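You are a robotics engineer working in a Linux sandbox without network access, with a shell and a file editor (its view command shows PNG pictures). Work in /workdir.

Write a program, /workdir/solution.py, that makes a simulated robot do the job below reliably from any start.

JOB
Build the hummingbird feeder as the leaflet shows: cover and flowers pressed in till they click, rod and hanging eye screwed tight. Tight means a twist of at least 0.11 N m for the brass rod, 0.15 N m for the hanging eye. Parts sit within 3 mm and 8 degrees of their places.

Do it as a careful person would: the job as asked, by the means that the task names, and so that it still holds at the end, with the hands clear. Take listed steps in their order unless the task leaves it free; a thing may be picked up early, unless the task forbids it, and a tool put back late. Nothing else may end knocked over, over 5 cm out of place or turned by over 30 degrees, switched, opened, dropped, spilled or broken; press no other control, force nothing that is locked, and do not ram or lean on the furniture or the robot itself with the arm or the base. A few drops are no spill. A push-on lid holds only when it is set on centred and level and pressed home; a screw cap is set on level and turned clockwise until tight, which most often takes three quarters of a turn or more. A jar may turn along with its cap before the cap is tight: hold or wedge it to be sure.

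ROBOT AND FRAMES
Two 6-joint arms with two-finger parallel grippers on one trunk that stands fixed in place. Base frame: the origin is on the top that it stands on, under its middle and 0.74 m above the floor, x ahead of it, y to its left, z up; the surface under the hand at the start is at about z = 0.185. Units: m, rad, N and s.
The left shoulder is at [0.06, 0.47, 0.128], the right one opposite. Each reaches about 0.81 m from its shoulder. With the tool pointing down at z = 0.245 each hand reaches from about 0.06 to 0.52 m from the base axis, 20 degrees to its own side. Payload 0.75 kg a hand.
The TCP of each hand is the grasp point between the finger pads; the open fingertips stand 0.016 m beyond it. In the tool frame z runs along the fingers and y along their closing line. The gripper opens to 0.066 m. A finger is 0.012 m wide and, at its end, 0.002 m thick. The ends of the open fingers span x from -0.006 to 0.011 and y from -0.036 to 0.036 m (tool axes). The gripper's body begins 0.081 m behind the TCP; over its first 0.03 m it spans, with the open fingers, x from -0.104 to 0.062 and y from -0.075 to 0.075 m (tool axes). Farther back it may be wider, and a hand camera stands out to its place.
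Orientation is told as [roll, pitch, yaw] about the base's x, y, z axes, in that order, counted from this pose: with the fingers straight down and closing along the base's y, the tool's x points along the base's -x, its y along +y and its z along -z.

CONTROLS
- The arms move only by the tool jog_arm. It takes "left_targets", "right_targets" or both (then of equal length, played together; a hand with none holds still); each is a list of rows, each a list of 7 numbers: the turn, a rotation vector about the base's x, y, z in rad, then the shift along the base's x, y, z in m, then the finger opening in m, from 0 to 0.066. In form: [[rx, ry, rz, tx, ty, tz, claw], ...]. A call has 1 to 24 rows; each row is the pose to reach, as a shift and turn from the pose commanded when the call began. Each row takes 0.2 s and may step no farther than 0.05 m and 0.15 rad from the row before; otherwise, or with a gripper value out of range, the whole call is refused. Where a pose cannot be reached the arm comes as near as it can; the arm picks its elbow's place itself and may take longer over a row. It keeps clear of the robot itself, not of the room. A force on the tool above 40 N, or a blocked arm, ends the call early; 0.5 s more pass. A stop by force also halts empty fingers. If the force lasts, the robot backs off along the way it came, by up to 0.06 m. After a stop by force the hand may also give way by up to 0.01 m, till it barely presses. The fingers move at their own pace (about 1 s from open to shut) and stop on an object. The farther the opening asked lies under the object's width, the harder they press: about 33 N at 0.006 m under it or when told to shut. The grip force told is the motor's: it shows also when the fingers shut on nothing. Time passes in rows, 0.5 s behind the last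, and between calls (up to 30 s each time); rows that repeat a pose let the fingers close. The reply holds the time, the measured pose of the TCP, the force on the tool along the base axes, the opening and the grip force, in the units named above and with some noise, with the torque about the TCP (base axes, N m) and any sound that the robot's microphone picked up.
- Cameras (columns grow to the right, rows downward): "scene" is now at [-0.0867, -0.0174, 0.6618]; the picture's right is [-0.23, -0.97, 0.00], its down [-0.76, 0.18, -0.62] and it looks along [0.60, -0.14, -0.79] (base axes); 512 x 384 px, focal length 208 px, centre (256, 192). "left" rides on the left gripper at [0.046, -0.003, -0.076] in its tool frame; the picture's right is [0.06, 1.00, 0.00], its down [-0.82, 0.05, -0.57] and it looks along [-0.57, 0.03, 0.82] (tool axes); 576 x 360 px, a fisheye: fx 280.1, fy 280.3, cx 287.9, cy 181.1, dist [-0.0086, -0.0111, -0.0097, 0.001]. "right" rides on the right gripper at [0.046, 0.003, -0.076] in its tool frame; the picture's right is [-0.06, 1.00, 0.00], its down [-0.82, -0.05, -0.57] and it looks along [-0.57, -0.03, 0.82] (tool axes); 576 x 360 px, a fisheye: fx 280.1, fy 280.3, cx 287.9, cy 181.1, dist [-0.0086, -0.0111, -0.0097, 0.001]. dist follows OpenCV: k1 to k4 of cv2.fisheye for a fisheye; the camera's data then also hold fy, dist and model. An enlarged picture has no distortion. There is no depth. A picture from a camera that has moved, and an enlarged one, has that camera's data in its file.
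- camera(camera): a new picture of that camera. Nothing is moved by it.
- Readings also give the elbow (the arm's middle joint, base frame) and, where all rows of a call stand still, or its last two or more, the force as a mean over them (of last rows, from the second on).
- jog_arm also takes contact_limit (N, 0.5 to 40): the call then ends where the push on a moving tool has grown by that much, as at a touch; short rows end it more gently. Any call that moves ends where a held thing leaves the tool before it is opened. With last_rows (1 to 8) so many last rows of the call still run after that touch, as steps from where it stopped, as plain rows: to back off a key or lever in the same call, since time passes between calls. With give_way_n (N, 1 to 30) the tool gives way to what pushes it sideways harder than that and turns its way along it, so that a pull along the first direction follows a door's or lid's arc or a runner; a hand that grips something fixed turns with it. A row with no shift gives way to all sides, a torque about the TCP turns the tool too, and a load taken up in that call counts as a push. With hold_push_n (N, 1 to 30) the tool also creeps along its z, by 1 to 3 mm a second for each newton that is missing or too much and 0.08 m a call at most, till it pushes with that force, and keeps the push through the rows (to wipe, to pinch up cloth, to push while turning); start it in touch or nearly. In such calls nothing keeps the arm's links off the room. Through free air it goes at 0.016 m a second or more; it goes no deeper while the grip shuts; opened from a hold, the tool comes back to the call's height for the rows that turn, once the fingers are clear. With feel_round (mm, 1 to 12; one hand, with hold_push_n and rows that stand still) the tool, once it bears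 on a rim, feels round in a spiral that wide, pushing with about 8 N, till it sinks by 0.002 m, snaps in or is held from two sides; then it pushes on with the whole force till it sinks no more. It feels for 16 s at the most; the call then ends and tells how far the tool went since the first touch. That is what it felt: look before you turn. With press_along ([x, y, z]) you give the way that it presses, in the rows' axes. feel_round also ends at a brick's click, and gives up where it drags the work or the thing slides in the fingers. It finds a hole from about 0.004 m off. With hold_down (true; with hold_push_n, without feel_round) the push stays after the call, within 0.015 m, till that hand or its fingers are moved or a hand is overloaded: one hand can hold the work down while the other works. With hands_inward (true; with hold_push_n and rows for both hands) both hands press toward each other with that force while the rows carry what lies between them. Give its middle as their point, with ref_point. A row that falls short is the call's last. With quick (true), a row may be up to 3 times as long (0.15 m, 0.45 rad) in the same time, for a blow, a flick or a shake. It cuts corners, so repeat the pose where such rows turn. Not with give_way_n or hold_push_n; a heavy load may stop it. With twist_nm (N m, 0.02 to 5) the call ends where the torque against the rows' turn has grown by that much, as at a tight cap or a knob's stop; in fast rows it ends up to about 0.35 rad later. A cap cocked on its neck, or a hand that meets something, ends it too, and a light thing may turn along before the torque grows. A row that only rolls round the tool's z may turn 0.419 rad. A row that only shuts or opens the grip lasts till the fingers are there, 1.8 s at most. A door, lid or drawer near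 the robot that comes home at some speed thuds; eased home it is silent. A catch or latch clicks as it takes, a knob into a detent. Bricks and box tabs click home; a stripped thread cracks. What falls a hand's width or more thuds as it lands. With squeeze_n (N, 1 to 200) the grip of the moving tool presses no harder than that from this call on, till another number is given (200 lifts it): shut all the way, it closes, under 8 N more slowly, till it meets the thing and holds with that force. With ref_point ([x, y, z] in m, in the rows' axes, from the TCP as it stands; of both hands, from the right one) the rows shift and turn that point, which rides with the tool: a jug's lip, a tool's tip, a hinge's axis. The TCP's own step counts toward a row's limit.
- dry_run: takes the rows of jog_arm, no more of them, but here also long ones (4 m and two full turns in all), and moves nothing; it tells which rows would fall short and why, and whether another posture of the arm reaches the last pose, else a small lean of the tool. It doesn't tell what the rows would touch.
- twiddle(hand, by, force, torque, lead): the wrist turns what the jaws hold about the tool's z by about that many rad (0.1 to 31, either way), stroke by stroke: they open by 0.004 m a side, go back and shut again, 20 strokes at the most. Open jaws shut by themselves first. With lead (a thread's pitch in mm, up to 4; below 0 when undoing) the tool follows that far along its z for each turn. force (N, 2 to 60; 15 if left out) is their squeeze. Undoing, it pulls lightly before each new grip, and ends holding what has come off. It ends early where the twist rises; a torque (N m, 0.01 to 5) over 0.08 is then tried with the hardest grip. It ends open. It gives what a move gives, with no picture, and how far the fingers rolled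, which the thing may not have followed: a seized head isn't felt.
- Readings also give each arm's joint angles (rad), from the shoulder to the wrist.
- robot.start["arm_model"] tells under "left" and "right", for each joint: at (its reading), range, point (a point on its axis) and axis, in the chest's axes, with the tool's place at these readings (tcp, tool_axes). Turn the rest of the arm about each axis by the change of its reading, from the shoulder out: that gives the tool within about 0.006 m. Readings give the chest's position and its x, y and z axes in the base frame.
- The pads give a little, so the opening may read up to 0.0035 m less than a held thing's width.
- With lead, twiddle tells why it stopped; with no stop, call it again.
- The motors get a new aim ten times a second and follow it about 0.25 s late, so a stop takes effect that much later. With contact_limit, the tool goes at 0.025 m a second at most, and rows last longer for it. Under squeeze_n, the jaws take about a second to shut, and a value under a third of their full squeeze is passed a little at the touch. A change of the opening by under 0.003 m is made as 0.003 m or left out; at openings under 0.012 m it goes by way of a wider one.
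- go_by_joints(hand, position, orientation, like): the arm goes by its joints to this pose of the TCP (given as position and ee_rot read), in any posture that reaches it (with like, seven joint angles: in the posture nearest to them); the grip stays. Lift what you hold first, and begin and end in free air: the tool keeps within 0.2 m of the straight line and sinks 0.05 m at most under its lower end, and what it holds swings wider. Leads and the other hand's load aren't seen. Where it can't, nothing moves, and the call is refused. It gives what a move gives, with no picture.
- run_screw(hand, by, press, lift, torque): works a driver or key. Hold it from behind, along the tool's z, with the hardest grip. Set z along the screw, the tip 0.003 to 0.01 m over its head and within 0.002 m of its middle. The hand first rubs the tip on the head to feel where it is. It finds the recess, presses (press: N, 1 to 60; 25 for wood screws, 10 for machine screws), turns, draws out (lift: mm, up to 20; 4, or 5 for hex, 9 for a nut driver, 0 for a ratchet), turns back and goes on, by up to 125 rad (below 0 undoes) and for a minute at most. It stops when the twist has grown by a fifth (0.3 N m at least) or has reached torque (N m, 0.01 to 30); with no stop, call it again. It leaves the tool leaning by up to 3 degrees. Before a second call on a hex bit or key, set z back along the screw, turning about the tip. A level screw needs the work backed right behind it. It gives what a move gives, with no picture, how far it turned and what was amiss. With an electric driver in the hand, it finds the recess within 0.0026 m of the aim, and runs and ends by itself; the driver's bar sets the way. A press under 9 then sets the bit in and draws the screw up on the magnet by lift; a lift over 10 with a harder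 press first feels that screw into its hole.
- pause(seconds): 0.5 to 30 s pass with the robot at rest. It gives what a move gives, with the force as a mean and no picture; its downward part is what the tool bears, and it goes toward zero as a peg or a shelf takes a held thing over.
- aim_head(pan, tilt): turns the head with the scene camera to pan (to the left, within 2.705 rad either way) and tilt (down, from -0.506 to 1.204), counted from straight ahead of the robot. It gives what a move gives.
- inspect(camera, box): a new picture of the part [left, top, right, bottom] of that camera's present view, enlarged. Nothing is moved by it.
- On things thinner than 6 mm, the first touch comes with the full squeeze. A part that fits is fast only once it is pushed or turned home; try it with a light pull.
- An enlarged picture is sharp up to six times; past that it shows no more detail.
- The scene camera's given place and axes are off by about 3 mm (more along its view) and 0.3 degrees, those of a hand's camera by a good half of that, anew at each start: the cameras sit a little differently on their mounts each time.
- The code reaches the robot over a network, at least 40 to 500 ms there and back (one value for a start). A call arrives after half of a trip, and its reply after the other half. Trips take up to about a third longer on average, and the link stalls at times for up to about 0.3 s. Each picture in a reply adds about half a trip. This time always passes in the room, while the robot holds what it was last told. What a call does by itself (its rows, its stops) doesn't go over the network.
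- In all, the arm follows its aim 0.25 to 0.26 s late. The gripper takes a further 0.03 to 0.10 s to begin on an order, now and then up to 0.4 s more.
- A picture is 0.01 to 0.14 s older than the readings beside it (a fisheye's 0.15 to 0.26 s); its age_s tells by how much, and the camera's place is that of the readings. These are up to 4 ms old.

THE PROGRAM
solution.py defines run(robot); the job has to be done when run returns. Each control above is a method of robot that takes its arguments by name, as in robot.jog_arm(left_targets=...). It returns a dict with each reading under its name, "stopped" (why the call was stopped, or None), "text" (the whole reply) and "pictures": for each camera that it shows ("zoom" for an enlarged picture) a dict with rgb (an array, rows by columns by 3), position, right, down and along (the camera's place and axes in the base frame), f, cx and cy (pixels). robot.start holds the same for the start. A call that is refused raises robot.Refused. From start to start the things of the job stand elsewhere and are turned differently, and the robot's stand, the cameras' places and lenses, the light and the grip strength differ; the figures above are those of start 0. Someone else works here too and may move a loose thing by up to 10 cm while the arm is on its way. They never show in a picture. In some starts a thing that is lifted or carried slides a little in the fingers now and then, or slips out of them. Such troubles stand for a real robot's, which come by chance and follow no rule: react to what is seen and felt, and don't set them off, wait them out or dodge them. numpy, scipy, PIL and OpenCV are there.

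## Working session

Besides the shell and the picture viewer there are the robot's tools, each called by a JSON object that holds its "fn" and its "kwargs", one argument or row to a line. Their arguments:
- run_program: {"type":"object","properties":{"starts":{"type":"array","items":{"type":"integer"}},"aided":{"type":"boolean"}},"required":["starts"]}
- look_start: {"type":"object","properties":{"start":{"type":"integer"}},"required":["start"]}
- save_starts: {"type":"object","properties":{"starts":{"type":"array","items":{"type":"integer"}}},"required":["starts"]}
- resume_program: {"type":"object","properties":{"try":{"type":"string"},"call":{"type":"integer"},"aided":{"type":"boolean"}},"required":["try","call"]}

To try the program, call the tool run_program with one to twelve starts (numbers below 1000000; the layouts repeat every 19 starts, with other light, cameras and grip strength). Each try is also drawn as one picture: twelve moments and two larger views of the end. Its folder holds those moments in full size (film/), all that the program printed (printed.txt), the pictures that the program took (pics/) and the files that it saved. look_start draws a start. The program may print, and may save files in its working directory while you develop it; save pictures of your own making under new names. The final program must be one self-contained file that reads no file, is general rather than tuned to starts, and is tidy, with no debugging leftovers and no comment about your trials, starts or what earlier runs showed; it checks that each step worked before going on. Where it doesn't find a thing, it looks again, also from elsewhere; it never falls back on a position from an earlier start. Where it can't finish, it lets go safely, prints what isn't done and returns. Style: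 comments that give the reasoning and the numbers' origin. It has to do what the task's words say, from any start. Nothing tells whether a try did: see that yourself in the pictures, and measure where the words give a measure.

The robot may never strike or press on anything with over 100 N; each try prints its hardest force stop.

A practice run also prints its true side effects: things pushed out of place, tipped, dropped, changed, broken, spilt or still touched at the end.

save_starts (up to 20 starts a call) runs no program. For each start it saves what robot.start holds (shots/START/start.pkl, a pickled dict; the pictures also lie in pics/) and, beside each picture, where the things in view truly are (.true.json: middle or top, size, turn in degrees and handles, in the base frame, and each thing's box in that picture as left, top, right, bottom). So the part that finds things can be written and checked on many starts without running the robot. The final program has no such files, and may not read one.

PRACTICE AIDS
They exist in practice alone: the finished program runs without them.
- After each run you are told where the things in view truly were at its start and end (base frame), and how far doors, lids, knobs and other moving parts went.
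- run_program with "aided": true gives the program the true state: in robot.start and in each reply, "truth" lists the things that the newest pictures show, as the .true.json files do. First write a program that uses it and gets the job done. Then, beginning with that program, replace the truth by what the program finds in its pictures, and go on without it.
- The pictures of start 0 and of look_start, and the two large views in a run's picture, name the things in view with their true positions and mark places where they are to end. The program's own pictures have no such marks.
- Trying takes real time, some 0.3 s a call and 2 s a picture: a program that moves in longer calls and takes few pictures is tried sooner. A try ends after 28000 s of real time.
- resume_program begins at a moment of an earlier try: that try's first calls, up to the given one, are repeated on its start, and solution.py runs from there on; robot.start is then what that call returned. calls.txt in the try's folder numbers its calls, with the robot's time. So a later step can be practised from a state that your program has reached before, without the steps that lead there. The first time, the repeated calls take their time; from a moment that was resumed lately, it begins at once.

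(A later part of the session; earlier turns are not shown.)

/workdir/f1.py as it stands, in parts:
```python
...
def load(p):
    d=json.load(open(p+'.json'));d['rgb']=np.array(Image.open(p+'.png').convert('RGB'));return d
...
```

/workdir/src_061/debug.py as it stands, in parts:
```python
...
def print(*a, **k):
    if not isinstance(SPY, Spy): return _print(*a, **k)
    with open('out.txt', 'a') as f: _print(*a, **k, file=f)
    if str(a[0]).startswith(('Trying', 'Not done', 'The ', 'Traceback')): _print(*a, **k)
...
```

View /workdir/runs/061_start213/film.png

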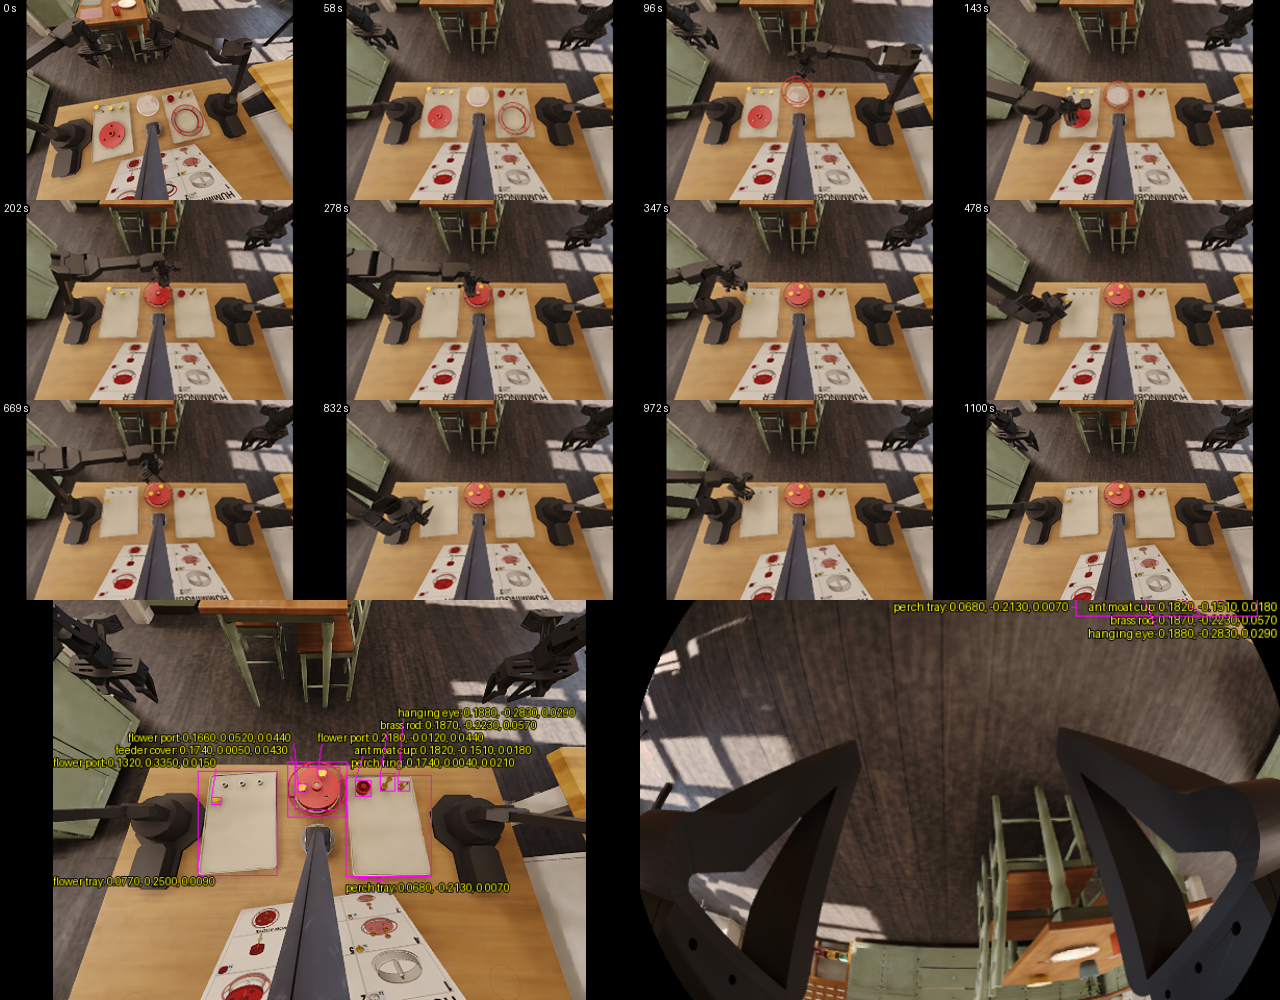

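```bash
cd /workdir && ls runs/061_start213 && wc -l runs/061_start213/calls.txt && grep -n -i "stop" runs/061_start213/calls.txt | head -20; sed -n 1,5p runs/061_start213/calls.txt | cut -c1-300; cat lg.py | head -40; cat pc.py
```

```text
calls.txt
film
film.png
pics
printed.txt
solution.py
575 runs/061_start213/calls.txt
1 1.3 s go_by_joints
2 4.1 s jog_arm
3 5.2 s go_by_joints
4 6.7 s go_by_joints
5 10.1 s jog_arm
"""lg.py run first last side names"""
import pickle,numpy as np,sys,glob
from scipy.spatial.transform import Rotation as R
np.set_printoptions(linewidth=200,suppress=True,precision=1)
side=sys.argv[4]
for e in pickle.load(open(glob.glob(f'runs/{sys.argv[1]}*/log.pkl')[0],'rb')):
    if e[1]=='jog_arm' and int(sys.argv[2])<=e[0]<=int(sys.argv[3]):
        r=e[3];T=[t for t in r.get('truth',[]) if any(n in t['name'] for n in sys.argv[5:])]
        rows=e[2].get(side+'_targets')
        if not rows: continue
        print(e[0],len(rows),np.array(rows[-1][3:6])*1000,'->',np.array(r[side+'_position'])*1000,np.degrees(r[side+'_ee_rot']),'F',np.array(r[side+'_contact_force']).round(),'Tz',r[side+'_ft_torque'][2],'w%.1f'%(1000*r[side+'_gripper_width']),*['| %d %d %d y%s t%s'%(*np.array(t['centre'])*1000,t['yaw'],t.get('tilt')) for t in T],'STOP' if r['stopped'] else '')
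"""pc.py run lo hi size: contact sheet of a run's own pictures"""
import glob,cv2,numpy as np,sys
run,lo,hi,S=glob.glob(f'runs/{sys.argv[1]}*')[0],int(sys.argv[2]),int(sys.argv[3]),int(sys.argv[4])
fs=[f for f in sorted(glob.glob(run+'/pics/*zoom.png')) if lo<=int(f.split('/')[-1].split('_')[0])<=hi]
ims=[]
for f in fs:
    im=cv2.resize(cv2.imread(f),(S,S),interpolation=cv2.INTER_AREA);cv2.putText(im,f.split('/')[-1].split('_')[0],(5,22),0,0.7,(255,255,255),2);ims.append(im)
n=min(len(ims),1800//S);ims+=[0*ims[0]]*(-len(ims)%n)
cv2.imwrite('tmp/a.png',np.vstack([np.hstack(ims[i:i+n]) for i in range(0,len(ims),n)]))
```

```bash
cd /workdir && sed -n 620,1010p solution.py
```

```text
    def distance_to(self, place):
        return norm(place[:2] - self.shoulder[:2])

    @property
    def tool(self):
        return self.forward(self.joints + self.offset)

    def command_for(self, joints, way=0):
        """The command under which joints that turn this way stop at these readings."""
        reach = self.links[0] * np.cos(joints[1]) + self.links[1] * np.cos(joints[1] - joints[2])
        return joints + self.bias + (1, max(reach, 200) / 1000) @ (SAG + way * SLACK)

    def take(self, reply):
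        """Takes over the readings of a reply."""
        axes = Rotation.from_euler("xyz", reply[self.side + "_ee_rot"]).as_matrix() @ FINGERS_DOWN
        self.joints = self.backward(pose(1000 * np.array(reply[self.side + "_position"]), axes))
        self.width = 1000 * reply[self.side + "_gripper_width"]
        self.force = np.array(reply[self.side + "_contact_force"])
        self.clicked |= "snap" in reply["text"]
        self.reply = reply

    def calibrate(self, sight):
        """Learns the joints' offsets from a level part: it seems to lean as the camera does. One
        that leans far more than they can account for really does."""
        rows = self.rates(sight.picture.joints + self.offset)[3:5]
        errors = turn_between(sight.pose[:3, 2], UP)[:2]
        noise = 9 * sight.spread[3:5, 3:5] + np.eye(2) * (0.2 * DEG) ** 2
        # The offsets drift a little with posture and load, so old sights fade.
        spread = np.linalg.inv(self.certainty) + np.eye(6) * (0.02 * DEG) ** 2
        if errors @ np.linalg.solve(rows @ spread @ rows.T + noise, errors) > 25:
            return
        self.certainty = np.linalg.inv(spread) + rows.T @ np.linalg.solve(noise, rows)
        self.offset = self.offset + np.linalg.solve(self.certainty, rows.T @ np.linalg.solve(noise, errors))

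    def jump(self, goal):
        """Rows count from the last command, which no reading tells, and which a stop of either
        arm shifts. This move gives it outright. If it is refused, rows still do, only less exactly."""
        joints = self.backward(goal) - self.offset
        command = self.command_for(joints, np.sign(np.round(joints - self.joints, 2)))
        sent = self.forward(command)
        angles = Rotation.from_matrix(sent[:3, :3] @ FINGERS_DOWN).as_euler("xyz")
        try:
            self.take(self.robot.go_by_joints(hand=self.side, position=(sent[:3, 3] / 1000).tolist(),
                                              orientation=angles.tolist(),
                                              like=list(self.reply[self.side + "_joint angles"])))
            self.command, self.in_step = command, True
        except self.robot.Refused:
            self.move(goal)

    def send(self, commands, rest=0, **options):
        """Plays joint commands, and then so many rows at rest. Gives why it was stopped, if it was."""
        path = [self.command]
        for a, b in zip([self.command, *commands], commands):
            # A row may step 50 mm and 0.15 rad, or 0.419 rad if it only rolls.
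            most = 0.135 if any((b - a)[:5]) else 0.4
            steps = [self.rates(joints) @ (b - a) for joints in (a, b)]
            count = max(max(norm(step[:3]) / 45, norm(step[3:]) / most) for step in steps)
            path += list(np.linspace(a, b, int(count) + 2)[1:])
        path += path[-1:] * rest
        for first in range(0, len(path) - 1, 24):
            piece, rows = path[first:first + 25], []
            for joints in piece[1:]:
                shift, vector = difference(self.forward(piece[0]), self.forward(joints))
                rows.append([float(v) for v in (*vector, *shift / 1000, self.opening / 1000)])
            self.take(self.robot.jog_arm(**{self.side + "_targets": rows}, **options))
            self.command = piece[-1]
            if self.reply["stopped"]:
                self.command, self.in_step = self.joints, False
                break
        return self.reply["stopped"]

    def follow(self, route, touching=False):
        """Runs through joint readings. A joint that is to turn gets its slack added at once, so
        that all set off together. One that isn't rests in the middle of it, where it stays put."""
        ways = np.diff([self.joints, *route], axis=0)
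        ways = np.sign(ways) * (abs(ways) > 2e-4)
        if self.send([self.command_for(joints, way) for joints, way in zip(route, ways)], 1):
            raise Trouble(f"the {self.side} arm was stopped: {self.reply['stopped']}")
        miss = (route[-1] - self.joints) * abs(ways[-1]) * (not touching)
        if self.in_step:
            # Each call lands some mrad off by chance, so only a share of the miss is believed.
            self.bias = self.bias + 0.2 * np.clip(miss, -0.01, 0.01)
        else:
            self.command = self.command - miss

    def line(self, start, goal, speed):
        """The joint readings, row by row, of a straight line at the speed in mm a second."""
        shift, vector = difference(start, goal)
        count = int(np.ceil(max(norm(shift) / (0.2 * speed), norm(vector) / 0.12) - 1e-3))
        return [self.backward(between(start, goal, (i + 1) / count)) - self.offset for i in range(count)]

    def swing(self, start, goal, speed):
        """The same for a move in which all joints turn evenly."""
        count = max(len(self.line(start, goal, speed)), 1)
        return list(np.linspace(self.backward(start), self.backward(goal), count + 1)[1:] - self.offset)

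    def move(self, goal, speed=120.0, touching=False):
        self.follow(self.line(self.tool, goal, speed) or [self.joints], touching)

    def steer(self, point, target):
        """The turns of shoulder, forearm and wrist that take a point of the tool to the target.
        The shoulder gives the height, the other two the place; they have the least slack."""
        step, free = np.zeros(6), [1, 3, 4]
        for _ in range(2):
            joints = self.joints + self.offset + step
            tool, rates = self.forward(joints), self.rates(joints)[:, free]
            rates = rates[:3] + np.cross(rates[3:].T, tool[:3, :3] @ point).T
            step[free] += np.linalg.lstsq(rates, target - carry(tool, point), rcond=0.02)[0]
        return step

    def aim(self, point, target, within):
        """Trims the wrist till the shoulder alone would take the point to the target."""
        for _ in range(5):
            step = self.steer(point, target) * (0, 0, 0, 1, 1, 0)
            step *= np.linalg.norm(self.rates(self.joints)[:2] * step, axis=0) > within
            if not any(step):
                break
            self.follow([self.joints + step])

    def dip(self, by, touching=True):
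        """Sinks by the shoulder alone. If that is held up, no other joint runs on sideways."""
        step = np.array([0, -by / self.rates(self.joints)[2, 1], 0, 0, 0, 0])
        self.follow([self.joints + step * share for share in np.linspace(0, 1, int(abs(by) / 5) + 2)[1:]], touching)

    def settle(self, goal, within=0.6):
        """Corrects by the readings till the TCP is at the goal. A dip lands 2 mm off by chance."""
        for _ in range(2):
            shift, vector = difference(self.tool, goal)
            if norm(shift[:2]) > 4 or norm(vector) > 1.5 * DEG:
                self.move(goal, 40)
        for _ in range(5):
            self.aim(np.zeros(3), goal[:3, 3], within)
            if abs(self.tool[2, 3] - goal[2, 3]) < 1.6:
                break
            self.dip(0.8 * (self.tool[2, 3] - goal[2, 3]), touching=False)

    def wiggle(self):
        """Shakes the fingers 2.5 mm to and fro, each way twice, and goes on pressing as before."""
        self.send([self.command + 0.012 * way * np.eye(6)[joint] for joint in (3, 4) for way in (1, 0, -1, 0) * 2], 1)

    def bearing(self, force):
        """How far the soft joints' commands must lie ahead to bear straight down with a force."""
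        return -force * self.rates(self.joints)[2] / 1000 / STIFFNESS

    def bear(self, force):
        """The reading holds the joints' friction too, which fades over some seconds of pressing."""
        for _ in range(5):
            if self.force[2] > force - 3:
                break
            self.send([self.command + self.bearing(min(force - self.force[2], 9))], 1)

    def press(self, most, step=4.0):
        """Presses harder and harder, till something clicks or the force is reached."""
        for _ in range(int(1.6 * most / step)):
            if self.clicked or self.force[2] > most or self.send([self.command + self.bearing(step)], 2):
                break

    def roll(self, to, step=0.39, sink=0.0, **options):
        """Turns the wrist alone, by steps of so many rad a row, sinking that many mm a turn."""
        by = to - self.command[5]
        change = np.linalg.solve(self.rates(self.joints), [0, 0, -sink * by / (2 * np.pi), 0, 0, 0])
        change[5] = by
        shares = np.linspace(0, 1, int(abs(by) / step) + 2)[1:]
        return self.send(list(self.command + np.outer(shares, change)), 1, **options)

    def twist(self, point, by, force):
        """Turns clockwise about the vertical through a point of the tool, bearing down."""
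        route = [self.backward(turned(self.tool, -UP * a, carry(self.tool, point))) - self.offset
                 for a in np.linspace(0, by, 7)[1:]]
        self.follow([joints + self.bearing(force) for joints in route], touching=True)

    def relax(self, opening=None):
        """Takes back whatever the command lies beyond a touch. Fingers that open meanwhile neither
        slide down what they held nor lift it."""
        self.opening = min(opening or self.opening, OPEN)
        self.send(list(np.linspace(self.command, self.command_for(self.joints), 4)[1:]), 3 if opening else 1)

    def shut(self):
        self.opening = 0.0
        self.send([self.command], 2)


# ----------------------------------------------------------------------------------------------
# The bench: what lies where, how to look at it, and how to move and grip among it.
# ----------------------------------------------------------------------------------------------

# For each part: the width that the fingers shut on, and how high above its foot their ends are.
# The rod's 12 mm keep its top 6 mm short of the gripper's body.
HOLDS = {BASIN: (16, 39), RING: (6, 16), COVER: (34, 16.5), FLOWER: (27, 11.5), ROD: (22, 12), MOAT: (48, 9),
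         EYE: (22, 7)}
# How far a small part leans when it has fallen over, from the rims that it then rests on.
FALLEN = {FLOWER: (53, 90, 180), ROD: (91.5,), EYE: (90,), MOAT: (90, 180)}
# How high above their feet the wide parts may hold one up: on the cover's top, or inside the ring's wire.
LEDGES = {COVER: 12, RING: 19}
# Parts match by 0.7 to 0.95, and the best of a whole table's other things by about 0.6. A fit that
# is some mm off gets to 0.55, but to only 0.35 for the cover with its flowers, whose creases are faint.
GOOD, SURE, LIKELY, LIKELY_GROUP = 0.75, 0.65, 0.57, 0.45
# How a held part may have swung, in degrees about the tool's axes: most parts about the line
# between the pads, the ring about its wire, or round the fingers as they shut on its curve.
SWINGS = [(0, y, 0) for y in (0, 8, -8, 16, -16, 26, -26, 38, -38)]
RING_SWINGS = [(x, 0, z) for x in (0, 5, -5, 10, -10, 16, -16) for z in (0, 6, -6)]
SLIDES = 0, 4, 8, 13, -4  # And how far it may have slid down, or been pushed up.
TRAY = 5.0  # The trays' floors lie this far above the table.
NOWHERE = np.array([0, 0, -1e3])  # The place of a part that hasn't been seen yet.


class Part:
    """A part stands by itself, or rides on a base and is then placed in that one's frame."""

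    def __init__(self, shape, place):
        self.shape, self.base, self.local, self.fast = shape, None, place, False

    @property
    def pose(self):
        return self.base.pose @ self.local if self.base else self.local

    @pose.setter
    def pose(self, place):
        self.local = inverse(self.base.pose) @ place if self.base else place

    @property
    def place(self):
        return self.pose[:3, 3]

    @property
    def middle(self):
        return carry(self.pose, self.shape.middle)

    @property
    def seen(self):
        return self.place[2] > NOWHERE[2]

    def ride(self, base, seat, fast=False):
        """Puts the part on its seat in the base's frame, with the spin that it has."""
        self.local = pose(seat, upright(inverse(base.pose) @ self.pose)[:3, :3])
        self.base, self.fast = base, fast


def heading_of(a):
    return np.arctan2(a[1, 0], a[0, 0])


def at_rest(shape, place):
    """A part that stands is level, whatever the camera's small errors make of it. A wide one shows
    its lean well enough to tell that it rests on a tray's rim."""
    return upright(place) if lean_of(place) < (2 if shape.radius > 50 else 12) * DEG else place


def lowest(shape, place):
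    return carry(place, shape.points)[:, 2].min()


def holds(shape):
    """Ways to hold a part: a cost, and the tool's pose in the part's frame. One that has fallen over
    may need any tilt, also a negative one, which puts the camera on the tool's upper side."""
    tilts = np.arange(-172.5, 181, 7.5) if shape in FALLEN else np.arange(0, 61, 7.5)
    for tilt, degrees in itertools.product(tilts * DEG, range(0, 360, 15)):
        # The pads touch 4 mm from their ends, which is 12 mm beyond the TCP. A tilted finger
        # has a corner lower than that, so it grips higher.
        height = HOLDS[shape][1] + 4 + 4 * abs(np.sin(tilt)) * np.clip(2 * np.cos(tilt), -1, 1)
        angle, cost = degrees * DEG, abs(tilt) + 2 * (tilt < 0)
        if shape is RING:
            # By the wire, midway between two spokes.
            for side in (1, -1) if degrees % 90 == 45 and tilt < 0.3 else ():
                wire_at = (96.1 * np.cos(angle), 96.1 * np.sin(angle), height)
                yield cost, pose(wire_at, tool_axes(angle + side * np.pi / 2, tilt)) @ pose((0, 0, -12))
        # The eye's ring must lie along the fingers, unless these come from the side and pass under it.
        elif not (shape is EYE and degrees % 180 and abs(tilt) < 0.9):
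            # Between its petals a flower has two of them on each finger, and can't rock. They are 8 mm
            # apart, so they must be near the middle of the finger's end, which lies at x = 2.
            cost += 0.5 * (shape is FLOWER and degrees % 60 != 0)
            axes, point = tool_axes(angle, tilt), np.array([1.5 * (shape is FLOWER), 0, 12])
            if shape is FLOWER and np.cos(tilt) < -0.55:
                # Upside down, its petals are so low that only the fingers' lower corners get at them.
                height, point = shape.height - 1.8, np.array([2 + 6 * np.sign(axes[2, 0]), 0, 16])
            yield cost, pose((0, 0, height), axes) @ pose(-point)


def shut_on(arm, part):
    """Whether the fingers stand as on the part's hold. The pads give by up to 3.5 mm."""
    width = HOLDS[part.shape][0]
    return abs(arm.width - width) < min(4.5, 0.6 * width)


def laid(shape, heading, lean, spot):
    """A part on a floor with its middle over the spot, leaning so many degrees toward the heading.
    The eye's ring then lies level."""
    axes = Rotation.from_euler("ZYZ", [heading, lean * DEG, np.pi / 2 * (shape is EYE)]).as_matrix()
    return pose(spot - axes @ shape.middle * (1, 1, 0) - UP * lowest(shape, pose(axes=axes)), axes)


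def resting(shape, fallen, floor=TRAY, heading=0.0):
    """How a part may lie over the origin. A wide one doesn't fall over, but may land on something."""
    standing = spun(pose((0, 0, floor)), heading)
    if shape not in FALLEN:
        return variations(shape, standing, (0, 12, 24, 36), ticks(0.3, 0.11, 2)) if fallen else [standing]
    guesses = [standing]
    for lean in FALLEN[shape] if fallen else ():
        headings = ticks(np.pi, 8 / shape.size, 20) if lean < 180 else [0]
        guesses += [laid(shape, heading, lean, UP * floor) for heading in headings]
    return [varied for guess in guesses for varied in spins(shape, guess, 6)]


class Bench:
    def __init__(self, robot):
        self.robot = robot
        self.arms = Arm(robot, "left"), Arm(robot, "right")
        self.head = robot.start["pictures"]["scene"]
        self.parts = [Part(shape, pose(NOWHERE)) for shape in (BASIN, RING, COVER, *[FLOWER] * 3, ROD, MOAT, EYE)]
        self.missing = list(self.parts)
        self.middle, self.near_edge, self.attempt = None, -1e3, 0
        # The head's pole stands on the origin, on a foot of 55 mm radius.
        top = camera_pose(self.head)[:3, 3]
        self.pole = np.vstack([circle(55, 40)[::4, :3]]
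                              + [circle(30, 0)[::5, :3] + top * z / top[2] for z in range(50, 400, 25)])

    def part(self, shape):
        return next(part for part in self.parts if part.shape is shape)

    def other(self, arm):
        return self.arms[arm is self.arms[0]]

    @property
    def known(self):
        return [part for part in self.parts if part not in self.missing and part.base not in self.missing]

    # ---- Looking ----

    def zoom(self, arm, point, radius):
        """An enlarged picture round a point, by an arm's camera or, with None, by the head's."""
        data = self.robot.start["pictures"][arm.side] if arm else self.head
        local = carry(inverse(arm.tool @ arm.mount if arm else camera_pose(data)), point)
        # Under 60 mm of radius, a millimetre would be more pixels than a fit can bridge.
        angle, wide = np.arccos(local[2] / norm(local)), np.arctan(max(radius, 60) / norm(local))
        # A fisheye's pixels go with the angle off its axis, a plain camera's with the tangent.
        off, half = (angle, wide) if arm else (np.tan(min(angle, 1.3)), wide / np.cos(min(angle, 1.0)) ** 1.5)
        size = np.array(np.shape(data["rgb"])[1::-1])
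        side = int(np.clip(2 * data["f"] * half, 96, size.min()))
        corner = np.clip([data["cx"], data["cy"]] + data["f"] * off * unit(local[:2]) - side / 2, 0, size - side)
        box = [int(v) + extra for extra in (0, side) for v in corner]
        reply = self.robot.inspect(camera=arm.side if arm else "scene", box=box)
        picture = Picture(reply["pictures"]["zoom"], arm, [])
        if arm:
            arm.joints = picture.joints
            arm.clicked |= "snap" in reply["text"]
            picture.screens = [(block, arm.mount) for block in gripper_blocks(arm.width, 1.5)[:2]]
        else:
            picture.screens = [(block, inverse(hand.tool) @ picture.pose)
                               for hand in self.arms for block in gripper_blocks(hand.width, 5)]
        return picture

    def whole(self, part):
        """The shape of a part with all that is fast to it."""
        members = [(other.shape, other.local) for other in self.parts if other.base is part and other.fast]
        return Group([(part.shape, np.eye(4))] + members) if members else part.shape

    def others(self, part):
        return [(other.shape, other.pose) for other in self.known if other is not part
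                and not (other.base is part and other.fast) and norm(other.place - part.place) < 200]

    def sight_of(self, part, picture, reach, doubt, any_spin=False, guesses=None):
        """The sight of a part near where it is thought to be."""
        return locate(self.whole(part), picture, guesses or [part.pose], reach, doubt, self.others(part), any_spin)

    def expect(self, part, sight):
        if sight.match < (LIKELY if sight.shape is part.shape else LIKELY_GROUP):
            raise Trouble(f"the {part.shape.name} isn't where it should be", part)
        return sight

    def measure(self, part, *where, **how):
        return self.expect(part, self.sight_of(part, *where, **how))

    def look(self, arm, part, reach, afresh=False):
        """Measures a part that is at rest, with a hand's camera. Afresh, it may also have been spun or
        have fallen over; upside down, a flower or the moat cup looks much as it does upright."""
        shape, picture = part.shape, self.zoom(arm, part.middle, 1.1 * part.shape.size + reach)
        sights = [self.sight_of(part, picture, reach, picture.doubt(part.pose, reach), afresh)]
        if sights[0].match < SURE:
            # It may have landed on something, or lie aslant.
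            sights.append(self.sight_of(part, picture, 25, (25, 20, 0.2), True))
        if afresh and shape in FALLEN and max(sight.match for sight in sights) < GOOD:
            sights += [sight for sight in scan(shape, picture, part.middle, 0, resting(shape, True), self.others(part))
                       if norm((carry(sight.pose, shape.middle) - part.middle)[:2]) < 20]
        sight = max(sights, key=lambda sight: sight.match)
        self.expect(part, sight)
        if shape.radius > 50 and sight.match > GOOD:
            arm.calibrate(sight)
        part.pose = at_rest(shape, sight.pose)
        return sight

    def aim_head(self, point):
```

```bash
cd /workdir && ls shots | sort -n | tr '\n' ' '; echo; python3 - <<'E'
import json,glob,os
for d in sorted(glob.glob('shots/*'),key=lambda s:int(s.split('/')[-1])):
    fs=glob.glob(d+'/pics/*scene*.true.json')
    if not fs: print(d,'none');continue
    T=json.load(open(fs[0]))
    T=T if isinstance(T,list) else T.get('things',T)
    n=int(d.split('/')[-1])
    print(n,n%19,[(t['name'][:6],[round(v,2) for v in (t.get('centre') or t.get('middle'))[:2]]) for t in T if t['name'] in('nectar basin','feeder leaflet','perch ring','feeder cover')])
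E
ls runs | tr '\n' ' '
```

```text
0 1 2 3 4 5 6 7 8 9 10 11 12 13 14 15 18 
0 0 [('nectar', [0.46, -0.09]), ('perch ', [0.42, -0.33]), ('feeder', [0.43, 0.14])]
1 1 [('nectar', [0.48, 0.05]), ('perch ', [0.41, -0.21]), ('feeder', [0.43, 0.29]), ('feeder', [0.18, 0.04])]
2 2 [('nectar', [0.47, 0.04]), ('perch ', [0.43, -0.25]), ('feeder', [0.44, 0.29]), ('feeder', [0.18, 0.1])]
3 3 [('nectar', [0.57, 0.01]), ('perch ', [0.42, -0.28]), ('feeder', [0.45, 0.24]), ('feeder', [0.18, 0.05])]
4 4 [('nectar', [0.17, 0.01]), ('perch ', [0.02, -0.21]), ('feeder', [0.03, 0.24])]
5 5 [('nectar', [0.49, -0.01]), ('perch ', [0.43, -0.27]), ('feeder', [0.42, 0.24]), ('feeder', [0.18, -0.01])]
6 6 [('nectar', [0.53, -0.01]), ('perch ', [0.41, -0.24]), ('feeder', [0.42, 0.24]), ('feeder', [0.18, -0.01])]
7 7 [('nectar', [0.5, 0.06]), ('perch ', [0.43, -0.23]), ('feeder', [0.45, 0.3]), ('feeder', [0.18, 0.0])]
8 8 [('nectar', [0.5, -0.04]), ('perch ', [0.42, -0.27]), ('feeder', [0.43, 0.24]), ('feeder', [0.18, -0.0])]
9 9 [('nectar', [0.56, 0.01]), ('perch ', [0.41, -0.25]), ('feeder', [0.43, 0.27]), ('feeder', [0.18, 0.05])]
10 10 [('nectar', [0.47, 0.0]), ('perch ', [0.42, -0.25]), ('feeder', [0.44, 0.3])]
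11 11 [('nectar', [0.57, -0.1]), ('perch ', [0.42, -0.34]), ('feeder', [0.42, 0.2]), ('feeder', [0.18, 0.03])]
12 12 [('nectar', [0.47, 0.0]), ('perch ', [0.41, -0.25]), ('feeder', [0.43, 0.26]), ('feeder', [0.18, -0.04])]
13 13 [('nectar', [0.47, -0.04]), ('perch ', [0.44, -0.29]), ('feeder', [0.43, 0.25]), ('feeder', [0.2, -0.1])]
14 14 [('nectar', [0.52, -0.03]), ('perch ', [0.43, -0.29]), ('feeder', [0.42, 0.26]), ('feeder', [0.18, 0.06])]
15 15 [('nectar', [0.52, -0.05]), ('perch ', [0.42, -0.32]), ('feeder', [0.43, 0.2]), ('feeder', [0.18, -0.01])]
18 18 [('nectar', [0.48, 0.06]), ('perch ', [0.42, -0.22]), ('feeder', [0.42, 0.29]), ('feeder', [0.18, -0.03])]
002_start1 003_start2 004_start1 005_start6 006_start12 006_start6 007_start12 007_start14 008_start13 009_start13 010_start0 010_start1 010_start2 010_start3 010_start4 010_start5 010_start6 010_start7 010_start8 011_start10 011_start12 011_start14 011_start15 011_start9 012_start0 013_start0 014_start0 015_start0 016_start0 017_start0 018_start0 019_start0 020_start0 021_start0 022_start0 023_start0 024_start0 025_start0 026_start19 027_start19 028_start19 029_start19 030_start19 031_start19 032_start19 033_start19 034_start1 034_start4 034_start9 035_start1 036_start1 037_start1 038_start0 038_start1 038_start2 038_start3 040_start0 040_start11 040_start2 040_start3 040_start4 040_start9 041_start28 042_start28 042_start3 042_start5 042_start6 043_start5 044_start23 044_start26 044_start27 044_start29 044_start30 044_start32 045_start20 045_start22 045_start23 045_start31 045_start33 045_start34 045_start37 045_start47 046_start24 046_start25 046_start34 046_start39 046_start42 046_start43 047_start24 048_start100 048_start101 048_start103 048_start104 048_start106 048_start107 048_start108 048_start109 048_start110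 048_start113 049_start110 050_start114 050_start115 050_start116 050_start117 050_start118 050_start121 050_start124 050_start136 050_start137 050_start143 051_start114 051_start133 051_start137 051_start141 051_start142 051_start144 051_start145 051_start146 051_start147 051_start148 051_start151 051_start156 052_start147 053_start147 054_start190 054_start191 054_start192 054_start193 054_start195 054_start197 054_start198 054_start200 054_start201 054_start203 054_start204 055_start197 056_start197 057_start197 058_start197 059_start147 060_start147 061_start210 061_start213 061_start215 061_start217 061_start218 061_start219 061_start221 061_start222 061_start224 061_start227 # notes
049: probe on 048_start110: eye/rod hold 0.22-0.30 Nm reading; solution.py restored (md5 3563008c)
050: plain src_048 unaided 114-118,121,124,136,137,143: 9/10 (114 eye slipped, lodged on ring, not recovered); total 19/20
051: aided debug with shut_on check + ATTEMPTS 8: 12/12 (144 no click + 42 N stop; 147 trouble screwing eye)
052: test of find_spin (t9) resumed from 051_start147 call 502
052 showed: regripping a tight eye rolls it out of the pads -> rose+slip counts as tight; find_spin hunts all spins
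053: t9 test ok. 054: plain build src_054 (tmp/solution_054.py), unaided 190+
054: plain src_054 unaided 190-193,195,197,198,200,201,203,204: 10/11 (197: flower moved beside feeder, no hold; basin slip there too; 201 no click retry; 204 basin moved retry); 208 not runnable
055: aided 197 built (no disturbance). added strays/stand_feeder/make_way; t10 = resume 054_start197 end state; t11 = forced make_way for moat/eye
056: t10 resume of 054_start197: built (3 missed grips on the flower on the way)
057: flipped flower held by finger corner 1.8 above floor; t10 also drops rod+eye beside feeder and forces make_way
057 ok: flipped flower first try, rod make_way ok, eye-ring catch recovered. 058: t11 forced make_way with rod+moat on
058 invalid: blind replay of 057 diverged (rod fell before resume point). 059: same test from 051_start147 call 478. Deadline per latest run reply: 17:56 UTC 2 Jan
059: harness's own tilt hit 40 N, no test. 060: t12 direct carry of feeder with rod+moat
```

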